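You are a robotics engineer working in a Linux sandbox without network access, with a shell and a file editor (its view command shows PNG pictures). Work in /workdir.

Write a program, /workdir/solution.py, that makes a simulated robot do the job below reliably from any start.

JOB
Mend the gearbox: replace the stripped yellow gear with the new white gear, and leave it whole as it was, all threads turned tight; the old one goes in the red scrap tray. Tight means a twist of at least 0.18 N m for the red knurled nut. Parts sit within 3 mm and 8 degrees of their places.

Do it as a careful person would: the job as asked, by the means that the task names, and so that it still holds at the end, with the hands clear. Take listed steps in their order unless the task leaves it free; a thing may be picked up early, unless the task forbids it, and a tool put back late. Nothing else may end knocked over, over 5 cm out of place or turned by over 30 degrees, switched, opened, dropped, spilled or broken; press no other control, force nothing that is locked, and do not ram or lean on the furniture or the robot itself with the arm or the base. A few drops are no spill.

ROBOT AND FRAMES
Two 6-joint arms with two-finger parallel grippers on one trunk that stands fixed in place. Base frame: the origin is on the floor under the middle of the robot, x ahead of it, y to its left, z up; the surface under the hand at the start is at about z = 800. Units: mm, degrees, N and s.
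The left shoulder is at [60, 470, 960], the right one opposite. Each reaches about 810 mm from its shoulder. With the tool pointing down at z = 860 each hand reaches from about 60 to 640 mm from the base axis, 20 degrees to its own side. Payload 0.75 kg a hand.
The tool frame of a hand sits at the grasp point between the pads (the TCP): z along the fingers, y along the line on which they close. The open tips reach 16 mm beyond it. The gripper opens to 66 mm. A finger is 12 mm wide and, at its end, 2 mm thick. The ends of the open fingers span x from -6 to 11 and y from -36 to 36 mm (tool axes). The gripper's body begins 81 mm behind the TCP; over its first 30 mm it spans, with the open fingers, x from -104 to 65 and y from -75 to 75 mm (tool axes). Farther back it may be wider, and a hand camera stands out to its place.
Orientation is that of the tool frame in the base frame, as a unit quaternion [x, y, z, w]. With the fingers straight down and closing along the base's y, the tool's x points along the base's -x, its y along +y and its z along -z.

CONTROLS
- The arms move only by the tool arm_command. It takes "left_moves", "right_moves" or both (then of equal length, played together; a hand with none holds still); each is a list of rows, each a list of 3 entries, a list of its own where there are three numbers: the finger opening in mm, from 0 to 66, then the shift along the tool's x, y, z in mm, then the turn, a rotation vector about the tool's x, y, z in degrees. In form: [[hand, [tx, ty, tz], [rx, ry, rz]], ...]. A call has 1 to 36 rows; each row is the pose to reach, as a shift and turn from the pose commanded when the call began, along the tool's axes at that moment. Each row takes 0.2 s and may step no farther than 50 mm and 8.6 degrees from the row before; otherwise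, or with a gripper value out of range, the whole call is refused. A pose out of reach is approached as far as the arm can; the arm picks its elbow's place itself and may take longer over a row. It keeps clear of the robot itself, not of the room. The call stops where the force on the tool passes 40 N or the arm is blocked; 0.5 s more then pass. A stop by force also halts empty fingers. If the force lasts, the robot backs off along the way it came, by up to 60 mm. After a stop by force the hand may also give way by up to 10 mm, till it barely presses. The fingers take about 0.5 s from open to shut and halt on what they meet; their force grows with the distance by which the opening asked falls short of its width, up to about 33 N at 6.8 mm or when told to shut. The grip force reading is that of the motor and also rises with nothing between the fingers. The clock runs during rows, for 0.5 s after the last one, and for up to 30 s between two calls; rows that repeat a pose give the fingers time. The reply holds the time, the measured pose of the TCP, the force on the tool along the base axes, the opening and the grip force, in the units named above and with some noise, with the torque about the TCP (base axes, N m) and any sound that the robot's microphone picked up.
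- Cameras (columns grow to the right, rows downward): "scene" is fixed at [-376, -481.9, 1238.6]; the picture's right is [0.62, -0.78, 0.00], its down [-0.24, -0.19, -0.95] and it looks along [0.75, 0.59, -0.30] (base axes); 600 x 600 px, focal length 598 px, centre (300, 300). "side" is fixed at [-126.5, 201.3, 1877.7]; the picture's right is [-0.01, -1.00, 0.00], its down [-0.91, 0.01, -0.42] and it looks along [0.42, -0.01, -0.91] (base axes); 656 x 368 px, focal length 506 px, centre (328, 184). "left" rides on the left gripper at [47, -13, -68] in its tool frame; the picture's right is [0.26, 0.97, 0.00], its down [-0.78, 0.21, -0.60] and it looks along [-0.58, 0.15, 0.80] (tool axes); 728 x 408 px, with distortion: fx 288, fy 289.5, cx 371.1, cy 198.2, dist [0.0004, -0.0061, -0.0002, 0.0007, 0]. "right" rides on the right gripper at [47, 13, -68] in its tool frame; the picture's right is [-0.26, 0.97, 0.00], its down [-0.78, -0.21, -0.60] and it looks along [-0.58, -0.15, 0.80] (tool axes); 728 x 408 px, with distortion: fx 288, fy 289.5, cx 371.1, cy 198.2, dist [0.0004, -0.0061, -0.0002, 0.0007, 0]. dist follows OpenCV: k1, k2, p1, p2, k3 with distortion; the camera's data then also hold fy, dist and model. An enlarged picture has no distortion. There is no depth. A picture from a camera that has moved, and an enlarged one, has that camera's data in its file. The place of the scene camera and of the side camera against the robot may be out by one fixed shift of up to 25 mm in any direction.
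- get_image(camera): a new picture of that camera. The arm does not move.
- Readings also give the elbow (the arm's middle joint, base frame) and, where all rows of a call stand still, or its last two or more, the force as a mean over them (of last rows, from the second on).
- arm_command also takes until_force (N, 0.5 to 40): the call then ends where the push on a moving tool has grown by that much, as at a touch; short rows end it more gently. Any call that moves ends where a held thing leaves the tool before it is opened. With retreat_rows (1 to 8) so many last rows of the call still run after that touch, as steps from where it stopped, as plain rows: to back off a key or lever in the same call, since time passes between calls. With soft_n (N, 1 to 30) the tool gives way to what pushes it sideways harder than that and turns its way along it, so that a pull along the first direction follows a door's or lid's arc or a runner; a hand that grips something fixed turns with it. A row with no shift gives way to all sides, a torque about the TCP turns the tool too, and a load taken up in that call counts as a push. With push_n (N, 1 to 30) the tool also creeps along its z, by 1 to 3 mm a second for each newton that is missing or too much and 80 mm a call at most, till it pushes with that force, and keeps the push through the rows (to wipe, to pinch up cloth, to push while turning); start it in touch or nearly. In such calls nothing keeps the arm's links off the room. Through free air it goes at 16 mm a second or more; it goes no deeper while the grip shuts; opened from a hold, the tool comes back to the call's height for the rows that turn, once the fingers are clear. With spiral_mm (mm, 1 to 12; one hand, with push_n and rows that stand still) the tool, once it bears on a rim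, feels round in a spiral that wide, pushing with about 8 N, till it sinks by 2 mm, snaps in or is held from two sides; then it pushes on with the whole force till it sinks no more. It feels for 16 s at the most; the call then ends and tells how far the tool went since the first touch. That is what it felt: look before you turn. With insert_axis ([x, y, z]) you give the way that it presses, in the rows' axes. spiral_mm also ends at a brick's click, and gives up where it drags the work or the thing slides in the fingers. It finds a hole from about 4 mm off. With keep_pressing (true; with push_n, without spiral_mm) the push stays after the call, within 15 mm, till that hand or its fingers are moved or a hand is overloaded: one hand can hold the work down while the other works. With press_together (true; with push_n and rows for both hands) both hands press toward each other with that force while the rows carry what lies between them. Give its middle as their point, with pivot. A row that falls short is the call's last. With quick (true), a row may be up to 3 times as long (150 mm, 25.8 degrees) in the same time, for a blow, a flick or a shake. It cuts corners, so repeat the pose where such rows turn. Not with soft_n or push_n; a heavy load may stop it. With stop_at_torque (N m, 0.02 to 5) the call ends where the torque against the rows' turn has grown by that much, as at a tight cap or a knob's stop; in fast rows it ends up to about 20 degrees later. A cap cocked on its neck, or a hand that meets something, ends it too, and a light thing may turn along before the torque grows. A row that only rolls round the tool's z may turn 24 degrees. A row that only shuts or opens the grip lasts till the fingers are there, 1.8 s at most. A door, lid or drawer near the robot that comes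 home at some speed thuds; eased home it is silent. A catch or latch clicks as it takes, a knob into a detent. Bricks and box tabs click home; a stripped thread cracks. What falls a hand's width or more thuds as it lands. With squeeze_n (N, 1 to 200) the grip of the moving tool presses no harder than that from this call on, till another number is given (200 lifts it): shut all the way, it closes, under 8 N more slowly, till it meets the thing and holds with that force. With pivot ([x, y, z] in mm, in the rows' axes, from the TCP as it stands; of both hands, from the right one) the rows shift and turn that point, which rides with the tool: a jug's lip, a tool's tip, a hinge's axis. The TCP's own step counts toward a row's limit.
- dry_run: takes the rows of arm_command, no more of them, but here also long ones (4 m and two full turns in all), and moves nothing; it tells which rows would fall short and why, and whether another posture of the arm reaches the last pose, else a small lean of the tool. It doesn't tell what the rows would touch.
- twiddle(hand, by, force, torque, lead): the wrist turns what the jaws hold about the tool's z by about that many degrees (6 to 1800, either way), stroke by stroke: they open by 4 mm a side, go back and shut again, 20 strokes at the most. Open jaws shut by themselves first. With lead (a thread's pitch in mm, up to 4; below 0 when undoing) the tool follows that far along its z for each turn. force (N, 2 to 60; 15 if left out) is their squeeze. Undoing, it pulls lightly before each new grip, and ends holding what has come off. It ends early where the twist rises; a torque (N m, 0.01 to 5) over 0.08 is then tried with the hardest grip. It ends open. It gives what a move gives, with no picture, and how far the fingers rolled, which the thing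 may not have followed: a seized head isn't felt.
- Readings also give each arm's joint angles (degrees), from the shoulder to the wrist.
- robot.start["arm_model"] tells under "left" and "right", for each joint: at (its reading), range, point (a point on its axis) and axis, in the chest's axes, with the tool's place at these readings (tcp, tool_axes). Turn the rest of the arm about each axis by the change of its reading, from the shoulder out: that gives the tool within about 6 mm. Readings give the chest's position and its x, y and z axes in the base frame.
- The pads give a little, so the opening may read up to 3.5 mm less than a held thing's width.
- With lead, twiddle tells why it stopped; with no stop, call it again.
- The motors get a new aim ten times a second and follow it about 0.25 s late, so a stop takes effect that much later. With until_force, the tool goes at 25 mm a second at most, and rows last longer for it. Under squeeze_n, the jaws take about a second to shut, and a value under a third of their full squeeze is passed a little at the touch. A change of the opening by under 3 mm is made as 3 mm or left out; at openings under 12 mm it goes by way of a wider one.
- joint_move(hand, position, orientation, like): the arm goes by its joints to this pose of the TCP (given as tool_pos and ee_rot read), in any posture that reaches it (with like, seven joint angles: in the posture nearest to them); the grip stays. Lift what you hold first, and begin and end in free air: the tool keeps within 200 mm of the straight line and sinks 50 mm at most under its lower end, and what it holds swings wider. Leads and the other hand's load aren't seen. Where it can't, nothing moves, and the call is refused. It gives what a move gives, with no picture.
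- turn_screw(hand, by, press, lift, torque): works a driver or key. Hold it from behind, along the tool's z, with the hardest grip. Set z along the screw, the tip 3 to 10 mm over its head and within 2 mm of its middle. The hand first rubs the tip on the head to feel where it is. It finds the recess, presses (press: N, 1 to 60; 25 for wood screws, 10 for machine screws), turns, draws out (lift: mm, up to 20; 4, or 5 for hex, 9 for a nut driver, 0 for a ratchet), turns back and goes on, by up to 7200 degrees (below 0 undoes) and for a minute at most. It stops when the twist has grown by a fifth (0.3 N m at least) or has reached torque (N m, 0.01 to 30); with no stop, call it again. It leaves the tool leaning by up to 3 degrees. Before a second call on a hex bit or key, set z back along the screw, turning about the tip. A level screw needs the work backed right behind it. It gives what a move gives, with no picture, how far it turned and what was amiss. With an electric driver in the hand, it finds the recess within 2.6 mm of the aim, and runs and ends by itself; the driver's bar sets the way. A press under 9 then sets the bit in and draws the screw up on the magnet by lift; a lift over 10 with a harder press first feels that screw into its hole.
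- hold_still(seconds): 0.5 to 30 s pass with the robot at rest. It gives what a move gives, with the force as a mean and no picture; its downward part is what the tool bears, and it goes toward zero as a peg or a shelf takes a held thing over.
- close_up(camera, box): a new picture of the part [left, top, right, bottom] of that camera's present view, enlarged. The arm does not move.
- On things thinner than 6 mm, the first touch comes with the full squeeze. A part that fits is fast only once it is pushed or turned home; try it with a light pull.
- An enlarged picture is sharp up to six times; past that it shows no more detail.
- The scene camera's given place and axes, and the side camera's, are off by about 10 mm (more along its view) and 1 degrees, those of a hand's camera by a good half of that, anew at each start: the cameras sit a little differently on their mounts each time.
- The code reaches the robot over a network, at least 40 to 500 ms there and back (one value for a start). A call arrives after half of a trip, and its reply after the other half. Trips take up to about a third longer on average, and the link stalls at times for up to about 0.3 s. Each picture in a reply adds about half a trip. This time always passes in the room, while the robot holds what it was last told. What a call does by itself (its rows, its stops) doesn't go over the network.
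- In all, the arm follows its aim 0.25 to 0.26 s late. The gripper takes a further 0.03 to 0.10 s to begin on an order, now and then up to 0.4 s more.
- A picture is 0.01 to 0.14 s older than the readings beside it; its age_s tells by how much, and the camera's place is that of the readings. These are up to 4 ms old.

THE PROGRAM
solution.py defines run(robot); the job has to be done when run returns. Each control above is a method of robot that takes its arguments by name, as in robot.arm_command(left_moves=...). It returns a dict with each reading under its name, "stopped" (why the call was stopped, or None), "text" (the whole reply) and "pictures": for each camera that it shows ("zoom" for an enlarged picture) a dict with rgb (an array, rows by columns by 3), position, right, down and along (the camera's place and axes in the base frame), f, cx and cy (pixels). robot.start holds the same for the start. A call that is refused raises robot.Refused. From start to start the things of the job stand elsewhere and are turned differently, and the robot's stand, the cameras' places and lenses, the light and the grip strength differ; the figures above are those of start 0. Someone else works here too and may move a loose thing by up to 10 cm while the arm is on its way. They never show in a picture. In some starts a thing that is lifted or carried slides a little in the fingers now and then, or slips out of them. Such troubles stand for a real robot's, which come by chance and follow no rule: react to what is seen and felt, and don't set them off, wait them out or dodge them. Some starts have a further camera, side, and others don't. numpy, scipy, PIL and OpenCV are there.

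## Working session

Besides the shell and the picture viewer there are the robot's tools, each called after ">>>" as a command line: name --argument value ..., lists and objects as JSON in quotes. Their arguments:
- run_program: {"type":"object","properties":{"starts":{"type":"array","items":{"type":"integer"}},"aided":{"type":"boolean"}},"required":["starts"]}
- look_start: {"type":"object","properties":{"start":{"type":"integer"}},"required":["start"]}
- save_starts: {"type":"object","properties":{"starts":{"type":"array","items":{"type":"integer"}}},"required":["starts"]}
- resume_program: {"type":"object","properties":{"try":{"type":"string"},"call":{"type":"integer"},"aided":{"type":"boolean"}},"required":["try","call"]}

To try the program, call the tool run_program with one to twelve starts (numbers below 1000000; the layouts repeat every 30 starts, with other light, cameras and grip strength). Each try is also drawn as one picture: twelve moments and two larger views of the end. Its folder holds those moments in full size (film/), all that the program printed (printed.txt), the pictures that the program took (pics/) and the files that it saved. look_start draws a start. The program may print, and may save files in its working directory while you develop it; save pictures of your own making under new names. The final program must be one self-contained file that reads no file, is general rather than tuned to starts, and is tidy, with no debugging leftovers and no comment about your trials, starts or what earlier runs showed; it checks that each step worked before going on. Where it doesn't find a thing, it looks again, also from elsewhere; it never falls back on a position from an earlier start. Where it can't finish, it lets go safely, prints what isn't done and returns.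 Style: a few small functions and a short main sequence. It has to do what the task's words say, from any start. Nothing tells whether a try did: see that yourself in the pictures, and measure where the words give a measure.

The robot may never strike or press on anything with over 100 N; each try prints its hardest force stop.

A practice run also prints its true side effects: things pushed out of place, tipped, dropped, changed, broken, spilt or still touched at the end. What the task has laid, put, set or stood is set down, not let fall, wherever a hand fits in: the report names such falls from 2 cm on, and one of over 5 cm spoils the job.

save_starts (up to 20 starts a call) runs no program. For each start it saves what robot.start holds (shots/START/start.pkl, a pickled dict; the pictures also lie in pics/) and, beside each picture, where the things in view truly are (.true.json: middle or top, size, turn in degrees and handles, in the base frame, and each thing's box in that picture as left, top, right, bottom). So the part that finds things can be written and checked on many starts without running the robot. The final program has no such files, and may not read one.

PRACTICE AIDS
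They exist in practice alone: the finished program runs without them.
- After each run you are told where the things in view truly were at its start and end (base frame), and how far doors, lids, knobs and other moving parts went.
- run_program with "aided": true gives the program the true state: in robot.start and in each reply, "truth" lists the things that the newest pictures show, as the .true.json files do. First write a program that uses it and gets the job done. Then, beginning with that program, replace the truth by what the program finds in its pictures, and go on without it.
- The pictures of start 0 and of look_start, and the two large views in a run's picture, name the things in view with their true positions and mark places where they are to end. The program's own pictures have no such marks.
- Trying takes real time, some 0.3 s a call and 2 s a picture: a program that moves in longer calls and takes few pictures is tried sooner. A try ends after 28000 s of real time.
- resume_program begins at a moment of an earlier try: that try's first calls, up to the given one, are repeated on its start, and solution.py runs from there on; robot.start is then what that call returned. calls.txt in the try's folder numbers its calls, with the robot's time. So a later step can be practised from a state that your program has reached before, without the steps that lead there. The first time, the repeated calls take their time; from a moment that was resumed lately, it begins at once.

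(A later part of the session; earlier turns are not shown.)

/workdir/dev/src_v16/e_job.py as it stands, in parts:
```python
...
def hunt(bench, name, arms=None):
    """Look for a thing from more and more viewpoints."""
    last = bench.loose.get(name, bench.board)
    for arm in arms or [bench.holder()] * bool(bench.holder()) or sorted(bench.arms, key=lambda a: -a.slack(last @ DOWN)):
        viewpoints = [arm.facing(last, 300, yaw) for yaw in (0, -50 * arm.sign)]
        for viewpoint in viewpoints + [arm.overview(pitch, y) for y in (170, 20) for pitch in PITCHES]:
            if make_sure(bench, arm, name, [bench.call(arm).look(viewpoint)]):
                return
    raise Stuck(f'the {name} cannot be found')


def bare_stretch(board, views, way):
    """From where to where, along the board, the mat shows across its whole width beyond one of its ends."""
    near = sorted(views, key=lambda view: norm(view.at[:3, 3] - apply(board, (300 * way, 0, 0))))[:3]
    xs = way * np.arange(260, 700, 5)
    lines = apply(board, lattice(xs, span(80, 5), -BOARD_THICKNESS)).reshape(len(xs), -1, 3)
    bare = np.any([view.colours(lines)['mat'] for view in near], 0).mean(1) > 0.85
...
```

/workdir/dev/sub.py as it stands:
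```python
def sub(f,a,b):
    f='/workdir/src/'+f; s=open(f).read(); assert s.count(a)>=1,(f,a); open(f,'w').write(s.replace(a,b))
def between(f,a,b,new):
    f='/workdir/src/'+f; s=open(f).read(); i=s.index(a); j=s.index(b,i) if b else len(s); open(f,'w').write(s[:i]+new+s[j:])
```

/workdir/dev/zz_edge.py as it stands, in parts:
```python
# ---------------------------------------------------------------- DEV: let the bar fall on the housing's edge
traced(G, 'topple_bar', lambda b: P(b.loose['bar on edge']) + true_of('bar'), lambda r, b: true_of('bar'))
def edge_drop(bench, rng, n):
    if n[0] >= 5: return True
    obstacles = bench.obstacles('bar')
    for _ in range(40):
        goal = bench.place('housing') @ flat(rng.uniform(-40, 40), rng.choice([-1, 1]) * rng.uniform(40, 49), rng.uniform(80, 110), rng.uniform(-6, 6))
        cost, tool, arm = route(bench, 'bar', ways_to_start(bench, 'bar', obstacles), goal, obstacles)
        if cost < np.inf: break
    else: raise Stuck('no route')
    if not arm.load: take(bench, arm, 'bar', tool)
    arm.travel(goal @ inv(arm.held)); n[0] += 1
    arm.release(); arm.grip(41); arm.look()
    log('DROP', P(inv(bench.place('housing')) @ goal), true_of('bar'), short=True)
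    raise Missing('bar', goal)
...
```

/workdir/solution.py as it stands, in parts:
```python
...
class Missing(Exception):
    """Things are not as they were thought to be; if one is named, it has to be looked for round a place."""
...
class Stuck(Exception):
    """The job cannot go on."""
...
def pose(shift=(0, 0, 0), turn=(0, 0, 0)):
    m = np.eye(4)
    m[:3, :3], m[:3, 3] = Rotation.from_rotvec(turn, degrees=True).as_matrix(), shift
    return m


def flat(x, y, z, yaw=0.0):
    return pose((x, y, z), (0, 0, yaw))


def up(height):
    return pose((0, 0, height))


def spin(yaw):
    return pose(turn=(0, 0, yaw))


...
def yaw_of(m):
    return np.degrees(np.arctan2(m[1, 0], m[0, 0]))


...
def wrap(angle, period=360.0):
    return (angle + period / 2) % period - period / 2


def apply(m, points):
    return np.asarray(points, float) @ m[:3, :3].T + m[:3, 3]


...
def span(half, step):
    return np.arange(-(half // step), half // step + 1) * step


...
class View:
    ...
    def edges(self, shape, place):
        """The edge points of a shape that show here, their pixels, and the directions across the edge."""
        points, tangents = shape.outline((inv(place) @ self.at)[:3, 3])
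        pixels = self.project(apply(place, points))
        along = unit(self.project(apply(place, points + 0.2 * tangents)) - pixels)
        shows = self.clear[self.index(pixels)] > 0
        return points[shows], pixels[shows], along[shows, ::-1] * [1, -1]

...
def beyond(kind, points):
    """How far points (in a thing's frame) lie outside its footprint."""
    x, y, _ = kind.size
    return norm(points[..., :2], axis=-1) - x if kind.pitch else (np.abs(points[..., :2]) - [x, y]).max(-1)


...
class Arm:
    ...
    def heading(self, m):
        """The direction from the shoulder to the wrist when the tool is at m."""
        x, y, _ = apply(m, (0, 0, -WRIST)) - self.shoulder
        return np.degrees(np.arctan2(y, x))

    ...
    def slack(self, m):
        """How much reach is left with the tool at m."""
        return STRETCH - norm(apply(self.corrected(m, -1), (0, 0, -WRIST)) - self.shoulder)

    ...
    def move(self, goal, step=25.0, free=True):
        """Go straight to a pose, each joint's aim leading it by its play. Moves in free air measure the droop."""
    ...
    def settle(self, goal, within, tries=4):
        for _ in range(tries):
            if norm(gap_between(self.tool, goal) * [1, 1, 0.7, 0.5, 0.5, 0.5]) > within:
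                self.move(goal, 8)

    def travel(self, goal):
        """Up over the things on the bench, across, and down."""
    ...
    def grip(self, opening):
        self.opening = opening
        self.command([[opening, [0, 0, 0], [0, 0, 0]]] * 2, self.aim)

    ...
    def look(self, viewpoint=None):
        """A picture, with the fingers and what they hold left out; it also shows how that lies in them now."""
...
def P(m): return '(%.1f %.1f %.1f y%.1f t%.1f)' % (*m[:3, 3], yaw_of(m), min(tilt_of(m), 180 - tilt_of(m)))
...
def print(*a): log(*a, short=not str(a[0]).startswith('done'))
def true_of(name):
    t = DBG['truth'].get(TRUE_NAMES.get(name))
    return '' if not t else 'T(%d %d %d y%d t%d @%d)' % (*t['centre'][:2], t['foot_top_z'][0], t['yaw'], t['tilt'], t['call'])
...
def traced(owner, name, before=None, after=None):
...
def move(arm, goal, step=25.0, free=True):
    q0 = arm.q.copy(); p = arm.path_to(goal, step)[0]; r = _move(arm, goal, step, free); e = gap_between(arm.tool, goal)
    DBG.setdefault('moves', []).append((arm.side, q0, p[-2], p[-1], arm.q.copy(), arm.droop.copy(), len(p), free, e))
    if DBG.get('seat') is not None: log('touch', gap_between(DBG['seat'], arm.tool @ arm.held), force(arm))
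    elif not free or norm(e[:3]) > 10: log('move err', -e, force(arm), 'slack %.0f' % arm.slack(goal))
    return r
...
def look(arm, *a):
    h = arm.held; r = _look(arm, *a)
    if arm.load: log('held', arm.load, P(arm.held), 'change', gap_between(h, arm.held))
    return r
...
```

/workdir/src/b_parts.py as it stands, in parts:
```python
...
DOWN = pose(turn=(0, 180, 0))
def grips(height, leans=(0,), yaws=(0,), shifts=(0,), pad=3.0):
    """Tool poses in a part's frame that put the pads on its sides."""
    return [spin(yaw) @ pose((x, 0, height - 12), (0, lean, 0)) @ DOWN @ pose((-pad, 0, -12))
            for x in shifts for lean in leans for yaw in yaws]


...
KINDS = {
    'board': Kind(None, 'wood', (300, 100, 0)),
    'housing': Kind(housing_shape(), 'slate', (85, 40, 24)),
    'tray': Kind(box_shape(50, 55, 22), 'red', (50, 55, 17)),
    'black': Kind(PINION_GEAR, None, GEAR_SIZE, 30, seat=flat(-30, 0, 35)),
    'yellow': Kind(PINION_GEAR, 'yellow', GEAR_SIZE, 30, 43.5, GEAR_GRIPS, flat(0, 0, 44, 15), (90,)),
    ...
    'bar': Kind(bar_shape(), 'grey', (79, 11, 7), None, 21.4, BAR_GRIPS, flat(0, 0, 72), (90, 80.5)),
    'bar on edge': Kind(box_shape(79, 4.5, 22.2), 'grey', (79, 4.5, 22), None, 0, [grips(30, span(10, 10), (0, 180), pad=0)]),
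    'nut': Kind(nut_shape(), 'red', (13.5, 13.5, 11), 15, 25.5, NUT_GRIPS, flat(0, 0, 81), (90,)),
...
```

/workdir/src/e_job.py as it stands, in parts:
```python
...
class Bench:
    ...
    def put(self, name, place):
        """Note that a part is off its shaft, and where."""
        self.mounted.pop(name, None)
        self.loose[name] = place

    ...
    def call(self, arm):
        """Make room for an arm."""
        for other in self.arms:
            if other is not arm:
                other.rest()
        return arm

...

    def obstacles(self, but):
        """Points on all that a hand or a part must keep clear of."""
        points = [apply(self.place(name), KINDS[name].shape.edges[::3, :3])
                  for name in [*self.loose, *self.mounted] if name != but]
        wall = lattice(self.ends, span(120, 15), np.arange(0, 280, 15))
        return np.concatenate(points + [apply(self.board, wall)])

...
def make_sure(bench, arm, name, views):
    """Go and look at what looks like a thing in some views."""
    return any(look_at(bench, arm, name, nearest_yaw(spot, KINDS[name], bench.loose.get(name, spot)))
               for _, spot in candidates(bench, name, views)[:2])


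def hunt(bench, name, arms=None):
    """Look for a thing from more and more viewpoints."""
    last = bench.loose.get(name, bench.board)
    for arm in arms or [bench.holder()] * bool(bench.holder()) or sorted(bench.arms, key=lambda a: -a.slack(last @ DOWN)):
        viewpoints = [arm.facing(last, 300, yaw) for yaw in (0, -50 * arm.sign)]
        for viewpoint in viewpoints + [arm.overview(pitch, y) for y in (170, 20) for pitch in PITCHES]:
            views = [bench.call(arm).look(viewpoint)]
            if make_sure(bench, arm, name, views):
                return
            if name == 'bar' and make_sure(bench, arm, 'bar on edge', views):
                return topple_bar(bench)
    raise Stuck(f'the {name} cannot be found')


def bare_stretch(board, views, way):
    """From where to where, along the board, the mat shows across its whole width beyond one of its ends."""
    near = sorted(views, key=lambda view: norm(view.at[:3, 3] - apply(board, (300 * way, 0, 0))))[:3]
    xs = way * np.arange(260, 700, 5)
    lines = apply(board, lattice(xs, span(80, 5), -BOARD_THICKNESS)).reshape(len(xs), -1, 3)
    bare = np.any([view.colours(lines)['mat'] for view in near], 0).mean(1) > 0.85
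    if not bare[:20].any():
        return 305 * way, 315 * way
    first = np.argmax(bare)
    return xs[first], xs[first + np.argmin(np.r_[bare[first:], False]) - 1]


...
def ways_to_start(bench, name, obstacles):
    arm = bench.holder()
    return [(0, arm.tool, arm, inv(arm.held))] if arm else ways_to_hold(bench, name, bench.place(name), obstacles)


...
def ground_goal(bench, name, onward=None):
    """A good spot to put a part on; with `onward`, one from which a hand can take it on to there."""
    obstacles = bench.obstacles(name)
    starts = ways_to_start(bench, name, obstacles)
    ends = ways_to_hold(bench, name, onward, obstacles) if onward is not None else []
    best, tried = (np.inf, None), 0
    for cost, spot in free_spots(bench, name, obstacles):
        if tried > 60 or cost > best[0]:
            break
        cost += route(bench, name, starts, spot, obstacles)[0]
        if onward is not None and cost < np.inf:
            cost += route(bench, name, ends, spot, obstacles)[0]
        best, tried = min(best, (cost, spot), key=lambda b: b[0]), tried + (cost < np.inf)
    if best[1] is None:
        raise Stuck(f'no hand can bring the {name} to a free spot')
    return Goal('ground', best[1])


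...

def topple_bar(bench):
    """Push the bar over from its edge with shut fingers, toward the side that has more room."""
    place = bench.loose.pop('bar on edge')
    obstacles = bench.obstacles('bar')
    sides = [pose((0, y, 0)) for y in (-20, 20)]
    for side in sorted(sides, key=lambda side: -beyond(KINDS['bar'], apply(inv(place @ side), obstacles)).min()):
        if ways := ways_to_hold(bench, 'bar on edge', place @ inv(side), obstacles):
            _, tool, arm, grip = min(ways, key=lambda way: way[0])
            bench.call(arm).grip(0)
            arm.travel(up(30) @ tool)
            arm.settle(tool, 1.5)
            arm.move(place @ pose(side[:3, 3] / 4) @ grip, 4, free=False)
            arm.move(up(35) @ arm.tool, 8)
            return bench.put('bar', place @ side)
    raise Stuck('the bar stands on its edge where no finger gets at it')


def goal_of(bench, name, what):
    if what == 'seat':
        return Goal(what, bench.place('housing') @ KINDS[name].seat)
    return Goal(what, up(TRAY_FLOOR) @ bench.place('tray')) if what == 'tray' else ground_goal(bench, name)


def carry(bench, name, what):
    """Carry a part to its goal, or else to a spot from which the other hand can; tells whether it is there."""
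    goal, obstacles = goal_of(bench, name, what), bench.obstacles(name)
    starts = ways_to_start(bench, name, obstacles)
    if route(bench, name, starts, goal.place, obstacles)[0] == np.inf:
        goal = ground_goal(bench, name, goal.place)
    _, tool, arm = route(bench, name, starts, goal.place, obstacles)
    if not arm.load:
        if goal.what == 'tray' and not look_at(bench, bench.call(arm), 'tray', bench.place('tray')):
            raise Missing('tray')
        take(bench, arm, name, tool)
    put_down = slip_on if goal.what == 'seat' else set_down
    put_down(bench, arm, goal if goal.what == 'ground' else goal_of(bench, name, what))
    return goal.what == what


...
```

>>> run_program --starts '[2,6,8,12,16,22]' --aided true

```text
start 2: the program ran to its end; ended at 282 s after 126 calls; force stops 0; side effects: none; picture: runs/036_start2/film.png
truly, at the start (base frame, mm): gearbox housing middle [361.0, -99.0, 854.0], turned -82.0 degrees; black gear middle [357.0, -70.0, 853.0], turned -82.0 degrees; white gear middle [309.0, 131.0, 818.0], turned 42.0 degrees; blue gear middle [365.0, -129.0, 871.0], turned -82.0 degrees; bridge bar middle [361.0, -99.0, 886.0], turned -82.0 degrees; red knurled nut middle [361.0, -99.0, 898.0], turned -82.0 degrees; stripped yellow gear middle [361.0, -99.0, 862.0], turned -82.0 degrees; scrap top [359.0, -337.0, 813.0], turned -88.0 degrees; plywood work board middle [330.0, -97.0, 804.0], turned -88.0 degrees; blue motor shaft middle [590.0, 64.0, 835.0], turned to 0.0 degrees (shut 0.0, open 360.0); red scrap tray middle [359.0, -337.0, 820.0], turned -88.0 degrees; blue turntable motor middle [607.0, 77.0, 817.0], turned 38.0 degrees; big cardboard offcut middle [545.0, 269.0, 802.0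], turned -88.0 degrees; cardboard disc middle [649.0, -49.0, 804.0], turned -90.0 degrees; black cross connector middle [578.0, -212.0, 810.0], turned -74.0 degrees; super glue tube middle [549.0, -348.0, 805.0], turned 118.0 degrees
truly, at the end (base frame, mm): gearbox housing middle [361.0, -100.0, 854.0], turned -82.0 degrees; black gear middle [357.0, -70.0, 853.0], turned -82.0 degrees; white gear middle [309.0, 131.0, 818.0], turned 42.0 degrees; blue gear middle [365.0, -129.0, 871.0], turned -82.0 degrees; bridge bar middle [307.0, -135.0, 813.0], turned -77.0 degrees; red knurled nut middle [283.0, -174.0, 817.0], turned -131.0 degrees; stripped yellow gear middle [361.0, -99.0, 862.0], turned -82.0 degrees; scrap top [359.0, -337.0, 813.0], turned -88.0 degrees; plywood work board middle [330.0, -97.0, 804.0], turned -88.0 degrees; red scrap tray middle [359.0, -337.0, 820.0], turned -88.0 degrees; gearbox leaflet middle [320.0, 491.0, 933.0], turned -89.0 degrees; black cross connector middle [578.0, -212.0, 810.0], turned -74.0 degrees; super glue tube middle [549.0, -348.0, 805.0], turned 118.0 degrees; blue motor shaft middle [590.0, 64.0, 835.0], turned to 0.0 degrees (shut 0.0, open 360.0); super glue tube cap middle [576.0, -334.0, 806.0], turned 118.0 degrees; cardboard disc middle [649.0, -49.0, 804.0], turned -90.0 degrees
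truly, parts that move: blue motor shaft turns from 0 (shut) to 360 (open) degrees: 0 at the start, 0 to 0 on the way, 0 at the end
121  DROP (25.9 -48.5 98.5 y1.9 t0.0) T(307 -135 809 y-77 t180 @121)
126  stopped no route T(307 -135 809 y-77 t180 @126)
126  calls 126 pictures 40 real 364 s cpu 54

start 6: the program ran to its end; ended at 311 s after 127 calls; force stops 0; side effects: none; picture: runs/036_start6/film.png
truly, at the start (base frame, mm): gearbox housing middle [307.0, -191.0, 854.0], turned -77.0 degrees; black gear middle [301.0, -161.0, 853.0], turned -77.0 degrees; white gear middle [299.0, 76.0, 818.0], turned 95.0 degrees; blue gear middle [314.0, -220.0, 871.0], turned -77.0 degrees; bridge bar middle [307.0, -191.0, 886.0], turned -77.0 degrees; red knurled nut middle [307.0, -191.0, 898.0], turned -77.0 degrees; stripped yellow gear middle [307.0, -191.0, 862.0], turned -77.0 degrees; scrap top [343.0, -350.0, 813.0], turned -92.0 degrees; gearbox leaflet middle [334.0, 492.0, 933.0], turned -92.0 degrees; red scrap tray middle [343.0, -350.0, 820.0], turned -92.0 degrees; super glue tube middle [549.0, -348.0, 805.0], turned 118.0 degrees; plywood work board middle [331.0, -110.0, 804.0], turned -92.0 degrees; super glue tube cap middle [576.0, -334.0, 806.0], turned 118.0 degrees; big cardboard offcut middle [545.0, 269.0, 802.0], turned -88.0 degrees; pencil middle [575.0, -475.0, 804.0], turned -76.0 degrees; black cross connector middle [578.0, -212.0, 810.0], turned -74.0 degrees
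truly, at the end (base frame, mm): gearbox housing middle [308.0, -190.0, 854.0], turned -77.0 degrees; black gear middle [301.0, -161.0, 853.0], turned -77.0 degrees; white gear middle [299.0, 76.0, 818.0], turned 95.0 degrees; blue gear middle [314.0, -220.0, 871.0], turned -77.0 degrees; bridge bar middle [240.0, -191.0, 813.0], turned -75.0 degrees; red knurled nut middle [394.0, -48.0, 817.0], turned -93.0 degrees; stripped yellow gear middle [308.0, -190.0, 862.0], turned -77.0 degrees; scrap top [343.0, -350.0, 813.0], turned -92.0 degrees; plywood work board middle [331.0, -109.0, 804.0], turned -92.0 degrees; red scrap tray middle [343.0, -350.0, 820.0], turned -92.0 degrees; gearbox leaflet middle [334.0, 492.0, 933.0], turned -92.0 degrees; black cross connector middle [578.0, -212.0, 810.0], turned -74.0 degrees; super glue tube middle [549.0, -348.0, 805.0], turned 118.0 degrees; super glue tube cap middle [576.0, -334.0, 806.0], turned 118.0 degrees; big cardboard offcut middle [545.0, 269.0, 802.0], turned -88.0 degrees
truly, parts that move: blue motor shaft turns from 0 (shut) to 360 (open) degrees: 0 at the start, 0 to 0 on the way, 0 at the end
122  DROP (-17.1 -47.5 90.6 y2.3 t0.0) T(240 -191 809 y-75 t180 @122)
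127  stopped no route T(240 -191 809 y-75 t180 @127)
127  calls 127 pictures 41 real 386 s cpu 54

start 8: the program ran to its end; ended at 299 s after 136 calls; force stops 0; side effects: none; picture: runs/036_start8/film.png
truly, at the start (base frame, mm): gearbox housing middle [341.0, -28.0, 854.0], turned -93.0 degrees; black gear middle [342.0, 2.0, 853.0], turned -93.0 degrees; white gear middle [352.0, 131.0, 818.0], turned -37.0 degrees; blue gear middle [339.0, -58.0, 871.0], turned -93.0 degrees; bridge bar middle [341.0, -28.0, 886.0], turned -93.0 degrees; red knurled nut middle [341.0, -28.0, 898.0], turned -93.0 degrees; stripped yellow gear middle [341.0, -28.0, 862.0], turned -93.0 degrees; scrap top [404.0, -271.0, 813.0], turned -88.0 degrees; plywood work board middle [376.0, -31.0, 804.0], turned -88.0 degrees; red scrap tray middle [404.0, -271.0, 820.0], turned -88.0 degrees; blue motor shaft middle [640.0, 114.0, 835.0], turned to 0.0 degrees (shut 0.0, open 360.0); blue turntable motor middle [657.0, 127.0, 817.0], turned 38.0 degrees; big cardboard offcut middle [595.0, 319.0, 802.0], turned -88.0 degrees; super glue tube middle [599.0, -298.0, 805.0], turned 118.0 degrees; black cross connector middle [628.0, -162.0, 810.0], turned -74.0 degrees; super glue tube cap middle [626.0, -284.0, 806.0], turned 118.0 degrees
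truly, at the end (base frame, mm): gearbox housing middle [340.0, -27.0, 854.0], turned -92.0 degrees; black gear middle [341.0, 3.0, 853.0], turned -92.0 degrees; white gear middle [352.0, 131.0, 818.0], turned -37.0 degrees; blue gear middle [339.0, -57.0, 871.0], turned -92.0 degrees; bridge bar middle [228.0, -23.0, 50.0], turned -125.0 degrees; red knurled nut middle [441.0, -144.0, 817.0], turned 164.0 degrees; stripped yellow gear middle [340.0, -27.0, 862.0], turned -92.0 degrees; scrap top [404.0, -271.0, 813.0], turned -88.0 degrees; plywood work board middle [376.0, -31.0, 804.0], turned -88.0 degrees; red scrap tray middle [404.0, -271.0, 820.0], turned -88.0 degrees; gearbox leaflet middle [380.0, 545.0, 933.0], turned -89.0 degrees; black cross connector middle [628.0, -162.0, 810.0], turned -74.0 degrees; blue motor shaft middle [640.0, 114.0, 835.0], turned to 0.0 degrees (shut 0.0, open 360.0); blue turntable motor middle [657.0, 127.0, 817.0], turned 38.0 degrees; super glue tube middle [599.0, -298.0, 805.0], turned 118.0 degrees; cardboard disc middle [699.0, 1.0, 804.0], turned -90.0 degrees
truly, parts that move: blue motor shaft turns from 0 (shut) to 360 (open) degrees: 0 at the start, 0 to 0 on the way, 0 at the end
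121  DROP (29.3 -49.2 96.2 y3.1 t0.0) T(228 -23 46 y-125 t180 @121)
136  stopped the bar stands on its edge where no finger gets at it T(228 -23 46 y-125 t180 @136)
136  calls 136 pictures 44 real 383 s cpu 57

start 12: the program ran to its end; ended at 376 s after 181 calls; force stops 0; side effects: none; picture: runs/036_start12/film.png
truly, at the start (base frame, mm): gearbox housing middle [343.0, -57.0, 854.0], turned -106.0 degrees; black gear middle [351.0, -28.0, 853.0], turned -106.0 degrees; white gear middle [305.0, 145.0, 818.0], turned 18.0 degrees; blue gear middle [335.0, -86.0, 871.0], turned -106.0 degrees; bridge bar middle [343.0, -57.0, 886.0], turned -106.0 degrees; red knurled nut middle [343.0, -57.0, 898.0], turned -106.0 degrees; stripped yellow gear middle [343.0, -57.0, 862.0], turned -106.0 degrees; scrap top [339.0, -268.0, 813.0], turned -91.0 degrees; red scrap tray middle [339.0, -268.0, 820.0], turned -91.0 degrees; plywood work board middle [323.0, -27.0, 804.0], turned -91.0 degrees; super glue tube middle [549.0, -298.0, 805.0], turned 118.0 degrees; super glue tube cap middle [576.0, -284.0, 806.0], turned 118.0 degrees; black cross connector middle [578.0, -162.0, 810.0], turned -74.0 degrees; blue motor shaft middle [590.0, 114.0, 835.0], turned to 0.0 degrees (shut 0.0, open 360.0); pencil middle [575.0, -425.0, 804.0], turned -76.0 degrees; blue turntable motor middle [607.0, 127.0, 817.0], turned 38.0 degrees
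truly, at the end (base frame, mm): gearbox housing middle [343.0, -57.0, 854.0], turned -106.0 degrees; black gear middle [352.0, -28.0, 853.0], turned -106.0 degrees; white gear middle [305.0, 145.0, 818.0], turned 18.0 degrees; blue gear middle [335.0, -86.0, 871.0], turned -106.0 degrees; bridge bar middle [395.0, -109.0, 813.0], turned -104.0 degrees; red knurled nut middle [258.0, 54.0, 817.0], turned -17.0 degrees; stripped yellow gear middle [343.0, -57.0, 862.0], turned -106.0 degrees; scrap top [339.0, -268.0, 813.0], turned -91.0 degrees; plywood work board middle [323.0, -27.0, 804.0], turned -91.0 degrees; red scrap tray middle [339.0, -268.0, 820.0], turned -91.0 degrees; black cross connector middle [578.0, -162.0, 810.0], turned -75.0 degrees; super glue tube middle [549.0, -298.0, 805.0], turned 118.0 degrees; gearbox leaflet middle [338.0, 538.0, 933.0], turned -91.0 degrees; super glue tube cap middle [576.0, -284.0, 806.0], turned 118.0 degrees; cardboard disc middle [649.0, 1.0, 804.0], turned -90.0 degrees; blue motor shaft middle [590.0, 114.0, 835.0], turned to 0.0 degrees (shut 0.0, open 360.0)
truly, parts that move: blue motor shaft turns from 0 (shut) to 360 (open) degrees: 0 at the start, 0 to 0 on the way, 0 at the end
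109   STOPPED stopped in row 7 (right hand): the held thing left the tool; the commanded pose is now the measu
109   MISSING bar [('send', 566), ('command', 559)]
123  DROP (25.3 45.3 85.7 y0.9 t0.0) T(426 -106 800 y-103 t17 @123)
148  DROP (-31.1 48.7 97.1 y2.7 t0.0) T(431 -35 800 y-125 t172 @148)
175  DROP (26.4 48.9 81.1 y2.0 t0.0) T(395 -109 809 y-104 t0 @175)
181  stopped no route T(395 -109 809 y-104 t0 @181)
181  calls 181 pictures 51 real 435 s cpu 68

start 16: the program ran to its end; ended at 297 s after 126 calls; force stops 0; side effects: none; picture: runs/036_start16/film.png
truly, at the start (base frame, mm): gearbox housing middle [391.0, -62.0, 854.0], turned -118.0 degrees; black gear middle [406.0, -35.0, 853.0], turned -118.0 degrees; white gear middle [343.0, 182.0, 818.0], turned 104.0 degrees; blue gear middle [377.0, -88.0, 871.0], turned -118.0 degrees; bridge bar middle [391.0, -62.0, 886.0], turned -118.0 degrees; red knurled nut middle [391.0, -62.0, 898.0], turned -118.0 degrees; stripped yellow gear middle [391.0, -62.0, 862.0], turned -118.0 degrees; scrap top [405.0, -240.0, 813.0], turned -90.0 degrees; plywood work board middle [385.0, 0.0, 804.0], turned -90.0 degrees; red scrap tray middle [405.0, -240.0, 820.0], turned -90.0 degrees; blue motor shaft middle [640.0, 114.0, 835.0], turned to 0.0 degrees (shut 0.0, open 360.0); super glue tube middle [599.0, -298.0, 805.0], turned 118.0 degrees; black cross connector middle [628.0, -162.0, 810.0], turned -74.0 degrees; blue turntable motor middle [657.0, 127.0, 817.0], turned 38.0 degrees; super glue tube cap middle [626.0, -284.0, 806.0], turned 118.0 degrees
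truly, at the end (base frame, mm): gearbox housing middle [392.0, -61.0, 854.0], turned -118.0 degrees; black gear middle [406.0, -35.0, 853.0], turned -118.0 degrees; white gear middle [343.0, 182.0, 818.0], turned 104.0 degrees; blue gear middle [377.0, -88.0, 871.0], turned -118.0 degrees; bridge bar middle [468.0, -64.0, 813.0], turned -112.0 degrees; red knurled nut middle [319.0, -352.0, 808.0], turned -134.0 degrees; stripped yellow gear middle [392.0, -61.0, 862.0], turned -118.0 degrees; scrap top [405.0, -240.0, 813.0], turned -90.0 degrees; plywood work board middle [385.0, 0.0, 804.0], turned -90.0 degrees; red scrap tray middle [405.0, -240.0, 820.0], turned -90.0 degrees; black cross connector middle [628.0, -162.0, 810.0], turned -74.0 degrees; blue motor shaft middle [640.0, 114.0, 835.0], turned to 0.0 degrees (shut 0.0, open 360.0); cardboard disc middle [699.0, 1.0, 804.0], turned -90.0 degrees; super glue tube middle [599.0, -298.0, 805.0], turned 118.0 degrees; blue turntable motor middle [657.0, 127.0, 817.0], turned 38.0 degrees; gearbox leaflet middle [387.0, 550.0, 933.0], turned -89.0 degrees
truly, parts that move: blue motor shaft turns from 0 (shut) to 360 (open) degrees: 0 at the start, 0 to 0 on the way, 0 at the end
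120  DROP (-30.6 45.7 106.2 y2.7 t0.0) T(468 -64 809 y-112 t180 @120)
126  stopped no route T(468 -64 809 y-112 t180 @126)
126  calls 126 pictures 40 real 379 s cpu 53

start 22: the program ran to its end; ended at 281 s after 128 calls; force stops 0; side effects: none; picture: runs/036_start22/film.png
truly, at the start (base frame, mm): gearbox housing middle [343.0, -88.0, 854.0], turned -78.0 degrees; black gear middle [337.0, -59.0, 853.0], turned -78.0 degrees; white gear middle [302.0, 179.0, 818.0], turned -39.0 degrees; blue gear middle [349.0, -117.0, 871.0], turned -78.0 degrees; bridge bar middle [343.0, -88.0, 886.0], turned -78.0 degrees; red knurled nut middle [343.0, -88.0, 898.0], turned -78.0 degrees; stripped yellow gear middle [343.0, -88.0, 862.0], turned -78.0 degrees; scrap top [469.0, -94.0, 813.0], turned 91.0 degrees; plywood work board middle [374.0, -29.0, 804.0], turned -89.0 degrees; red scrap tray middle [469.0, -94.0, 820.0], turned 91.0 degrees; blue motor shaft middle [640.0, 114.0, 835.0], turned to 0.0 degrees (shut 0.0, open 360.0); blue turntable motor middle [657.0, 127.0, 817.0], turned 38.0 degrees; super glue tube middle [599.0, -298.0, 805.0], turned 118.0 degrees; black cross connector middle [628.0, -162.0, 810.0], turned -74.0 degrees; super glue tube cap middle [626.0, -284.0, 806.0], turned 118.0 degrees; big cardboard offcut middle [595.0, 319.0, 802.0], turned -88.0 degrees
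truly, at the end (base frame, mm): gearbox housing middle [343.0, -88.0, 854.0], turned -78.0 degrees; black gear middle [337.0, -59.0, 853.0], turned -78.0 degrees; white gear middle [302.0, 179.0, 818.0], turned -39.0 degrees; blue gear middle [349.0, -117.0, 871.0], turned -78.0 degrees; bridge bar middle [393.0, -45.0, 821.0], turned -84.0 degrees; red knurled nut middle [426.0, -236.0, 817.0], turned -166.0 degrees; stripped yellow gear middle [343.0, -88.0, 862.0], turned -78.0 degrees; scrap top [470.0, -95.0, 813.0], turned 90.0 degrees; plywood work board middle [374.0, -30.0, 804.0], turned -89.0 degrees; red scrap tray middle [470.0, -95.0, 820.0], turned 90.0 degrees; black cross connector middle [628.0, -162.0, 810.0], turned -74.0 degrees; gearbox leaflet middle [383.0, 523.0, 933.0], turned -88.0 degrees; blue motor shaft middle [640.0, 114.0, 835.0], turned to 0.0 degrees (shut 0.0, open 360.0); blue turntable motor middle [657.0, 127.0, 817.0], turned 38.0 degrees; cardboard disc middle [699.0, 1.0, 804.0], turned -90.0 degrees; super glue tube middle [599.0, -298.0, 805.0], turned 118.0 degrees
truly, parts that move: blue motor shaft turns from 0 (shut) to 360 (open) degrees: 0 at the start, 0 to 0 on the way, 0 at the end
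121  DROP (-34.9 43.7 85.0 y-5.3 t0.0) T(393 -45 809 y-84 t60 @121)
128  stopped the bar stands on its edge where no finger gets at it T(393 -45 809 y-84 t60 @128)
128  calls 128 pictures 41 real 354 s cpu 53
```

```bash
cd /workdir && awk '$1>=121' runs/036_start8/log.txt | cut -c1-150 | head -24; awk '$1>=121' runs/036_start22/log.txt | cut -c1-150; awk '$1>=109 && $1<=150' runs/036_start12/log.txt | grep -v level | cut -c1-150
```

```text
121  DROP (29.3 -49.2 96.2 y3.1 t0.0) T(228 -23 46 y-125 t180 @121)
121  hunt bar
124   candidates -> bar 
124   candidates -> bar on edge 
126   candidates -> bar 
126   candidates -> bar on edge 
129   candidates -> bar 0.55[312 -28  88] 0.38[332  90  68]
132   spots grey 0.31[310 -38  88]
132   look_at -> bar False (290.4 -49.3 809.0 y-88.9 t0.0) T(228 -23 46 y-125 t180 @132)
134   spots grey
134   look_at -> bar False (290.4 -49.3 809.0 y-88.9 t0.0) T(228 -23 46 y-125 t180 @134)
134   candidates -> bar on edge 1.00[302 -30  88] 0.32[326  88  70]
136   spots grey 0.67[302 -22  88]
136   find -> bar on edge 0.75 (301.3 -26.7 807.5 y87.9 t0.0) d[-0.7 -4.7 -1.5]
136   look_at -> bar on edge True (301.3 -26.7 807.5 y87.9 t0.0) 
136   topple_bar (301.3 -26.7 807.5 y87.9 t0.0)T(228 -23 46 y-125 t180 @136)
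136  stopped the bar stands on its edge where no finger gets at it T(228 -23 46 y-125 t180 @136)
136  calls 136 pictures 44 real 383 s cpu 57
121  DROP (-34.9 43.7 85.0 y-5.3 t0.0) T(393 -45 809 y-84 t60 @121)
121  hunt bar
124   candidates -> bar 0.55[384 -44  96]
127   spots grey 0.51[384 -48  96]
127   find -> bar 0.40 (390.7 -57.6 811.7 y-78.1 t0.2) d[ 6.7 -9.6  2.7]
127   look_at -> bar False (378.0 -47.3 809.0 y-83.3 t0.0) T(393 -45 809 y-84 t60 @127)
127   candidates -> bar on edge 1.06[384 -46  96]
128   spots grey 1.05[386 -48  96]
128   find -> bar on edge 0.72 (386.9 -47.7 803.9 y95.9 t0.1) d[ 0.9  0.3 -5.1]
128   look_at -> bar on edge True (386.9 -47.7 803.9 y95.9 t0.0) 
128   topple_bar (386.9 -47.7 803.9 y95.9 t0.0)T(393 -45 809 y-84 t60 @128)
128  stopped the bar stands on its edge where no finger gets at it T(393 -45 809 y-84 t60 @128)
128  calls 128 pictures 41 real 354 s cpu 53
109   STOPPED stopped in row 7 (right hand): the held thing left the tool; the commanded pose is now the measured one
109   MISSING bar [('send', 566), ('command', 559)]
109  take bar right tool (337.7 -55.0 898.0 y-105.7 t0.0) T(343 -58 881 y-106 t0 @109)
111   find -> box 0.92 (336.9 -58.5 809.0 y-105.6 t0.9) d[ 0.1 -0.5  0. ]
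111   find -> box 0.54 (336.9 -57.9 808.8 y-105.8 t0.5) d[ 0.1  0.  -0.2]
111   find -> bar 0.95 (334.7 -58.4 881.4 y-105.6 t0.6) d[-0.1 -0.2  0.4]
111   check_mounted -> bar 0.4 T(343 -58 881 y-106 t0 @111) T(343 -57 809 y-106 t0 @111)
115   reach_round -> part (334.8 -58.2 881.0 y-105.6 t0.0) tool (335.6 -55.2 898.0 y-105.6 t0.2) T(343 -58 881 y-106 t0 @115)
117   move err [-1.2 -0.5 -2.5 -0.3  0.4 -0. ] F[-2.2 -1.6 -2.7] M0.01 w21.6 slack 76
117  take -> F[-2.2 -1.6 -2.7] M0.01 w21.6
121  release -> (370.5 -94.8 895.1 y-104.7 t0.3)
123  DROP (25.3 45.3 85.7 y0.9 t0.0) T(426 -106 800 y-103 t17 @123)
123  hunt bar
126   candidates -> bar 1.13[ 418 -110   78]
129   spots grey 1.13[ 418 -108   78]
129   find -> bar 0.51 (421.8 -104.3 794.5 y-101.8 t0.7) d[  3.8   3.7 -14.5]
129   look_at -> bar True (421.8 -104.3 794.5 y-101.8 t0.0) T(426 -106 800 y-103 t17 @129)
129  hunt -> (421.8 -104.3 794.5 y-101.8 t0.0)T(426 -106 800 y-103 t17 @129)
129  take bar right tool (422.4 -101.4 811.5 y-101.8 t0.0) T(426 -106 800 y-103 t17 @129)
132   spots grey 0.88[422 -98  78]
132   find -> bar 0.88 (419.5 -104.8 798.8 y-102.3 t0.5) d[-2.5 -6.8  4.3]
134   spots grey 0.91[422 -98  78]
134   find -> bar 0.82 (421.3 -102.2 798.8 y-102.4 t1.1) d[-0.7 -4.2  0. ]
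139   reach_round -> part (421.3 -102.2 798.8 y-102.4 t0.0) tool (423.5 -98.0 825.4 y-102.5 t0.6) T(426 -106 800 y-103 t17 @139)
141   move err [ -0.5  -0.8 -11.   -0.4   0.4  -0. ] F[ 4.9  5.  -1.7] M0.02 w22.8 slack 72
142   move err [ -0.1  -0.3 -10.8  -0.3   0.2  -0. ] F[ 1.5  2.2 -2.1] M-0.03 w22.8 slack 72
143  take -> F[ 3.9  3.5 -1.6] M0.05 w22.8
146  release -> (391.0 -40.1 906.9 y-102.8 t0.2)
148  DROP (-31.1 48.7 97.1 y2.7 t0.0) T(431 -35 800 y-125 t172 @148)
148  hunt bar
```

```bash
cd /workdir && export OMP_NUM_THREADS=1 && python3 - <<'E'
import sys; sys.path.insert(0,'dev')
from sub import *
sub('b_parts.py',''', 'grey', (79, 4.5, 22), None, 0, [grips(30, span(10, 10), (0, 180), pad=0)]),''',''', 'grey', (79, 4.5, 22)),''')
between('e_job.py','''            views = [bench.call(arm).look(viewpoint)]''','def bare_stretch','''            if make_sure(bench, arm, name, [bench.call(arm).look(viewpoint)]):
                return
    if name != 'bar':
        raise Stuck(f'the {name.split()[0]} cannot be found')
    bench.put('bar on edge', last)
    hunt(bench, 'bar on edge')
    drag_bar(bench, 'bar on edge')


''')
between('e_job.py','def topple_bar','def goal_of','''def drag_bar(bench, name):
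    """Press shut fingertips on the fallen bar and draw it toward its freer side; if it stands on edge, it falls flat."""
    way, top, obstacles = pose((0, 20, 0)), KINDS[name].shape.edges[:, 2].max(), bench.obstacles('bar', name)
    place = max((bench.place(name) @ spin(yaw) for yaw in (0, 180)),
                key=lambda m: beyond(KINDS['bar'], apply(inv(m @ way), obstacles)).min())
    tools = [pose((0, 2, top), (-12, 0, 0)) @ spin(yaw) @ DOWN @ pose((-3.7, 0, -16)) for yaw in (0, 180)]
    arm = max(bench.arms, key=lambda arm: arm.slack(place @ tools[0]))
    tool = min(tools, key=lambda m: abs(wrap(yaw_of(place @ m @ DOWN) - arm.heading(place @ m))))
    if arm.slack(place @ way @ tool) < 0:
        raise Stuck('no hand reaches the bar')
    bench.call(arm).grip(0)
    arm.travel(place @ way @ up(40) @ tool)
    arm.settle(place @ up(8) @ tool, 1.5)
    for shift in (up(-6), way @ up(-6), way @ up(40)):
        arm.move(place @ shift @ tool, 4, free=False)
    del bench.loose[name]
    bench.put('bar', place @ way)


''')
sub('e_job.py','''    def obstacles(self, but):''','''    def obstacles(self, *but):''')
sub('e_job.py','''*self.mounted] if name != but]''','''*self.mounted] if name not in but]''')
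sub('e_job.py','''    goal, obstacles = goal_of(bench, name, what), bench.obstacles(name)
    starts = ways_to_start(bench, name, obstacles)
''','''    obstacles = bench.obstacles(name)
    starts = ways_to_start(bench, name, obstacles)
    if not starts and name == 'bar' and name in bench.loose:
        drag_bar(bench, name)
        raise Missing(name)
    goal = goal_of(bench, name, what)
''')
E
python3 - <<'E'
s=open('/workdir/dev/zz_edge.py').read()
s=s.replace("traced(G, 'topple_bar', lambda b: P(b.loose['bar on edge']) + true_of('bar'), lambda r, b: true_of('bar'))","traced(G, 'drag_bar', lambda b, name: name + P(b.loose[name]) + true_of('bar'))")
s=s.replace("""    if n[0] >= 5: return True
    obstacles = bench.obstacles('bar')
""","""    if n[0] >= 5: return True
    obstacles = bench.obstacles('bar')
    if not ways_to_start(bench, 'bar', obstacles):
        drag_bar(bench, 'bar'); raise Missing('bar')
""").replace("rng.choice([-1, 1]) * rng.uniform(40, 49)","(1 if bench.place('housing')[0, 3] < bench.board[0, 3] - 15 else rng.choice([-1, 1])) * rng.uniform(40, 49)")
open('/workdir/dev/zz_edge.py','w').write(s)
E
sh mk.sh && cat dev/zz_edge.py >> solution.py && python3 -m py_compile solution.py
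python3 - <<'E'
import sys; sys.path.insert(0,'/workdir/dev')
from new import *
t=pose((0, 2, 9), (-12, 0, 0)) @ DOWN @ pose((-3.7, 0, -16)); print(apply(t,(3.7,0,16)),apply(t,(0,0,-100)))
E
```

```text
1423 solution.py
[0. 2. 9.] [  3.7   26.12 122.47]
```

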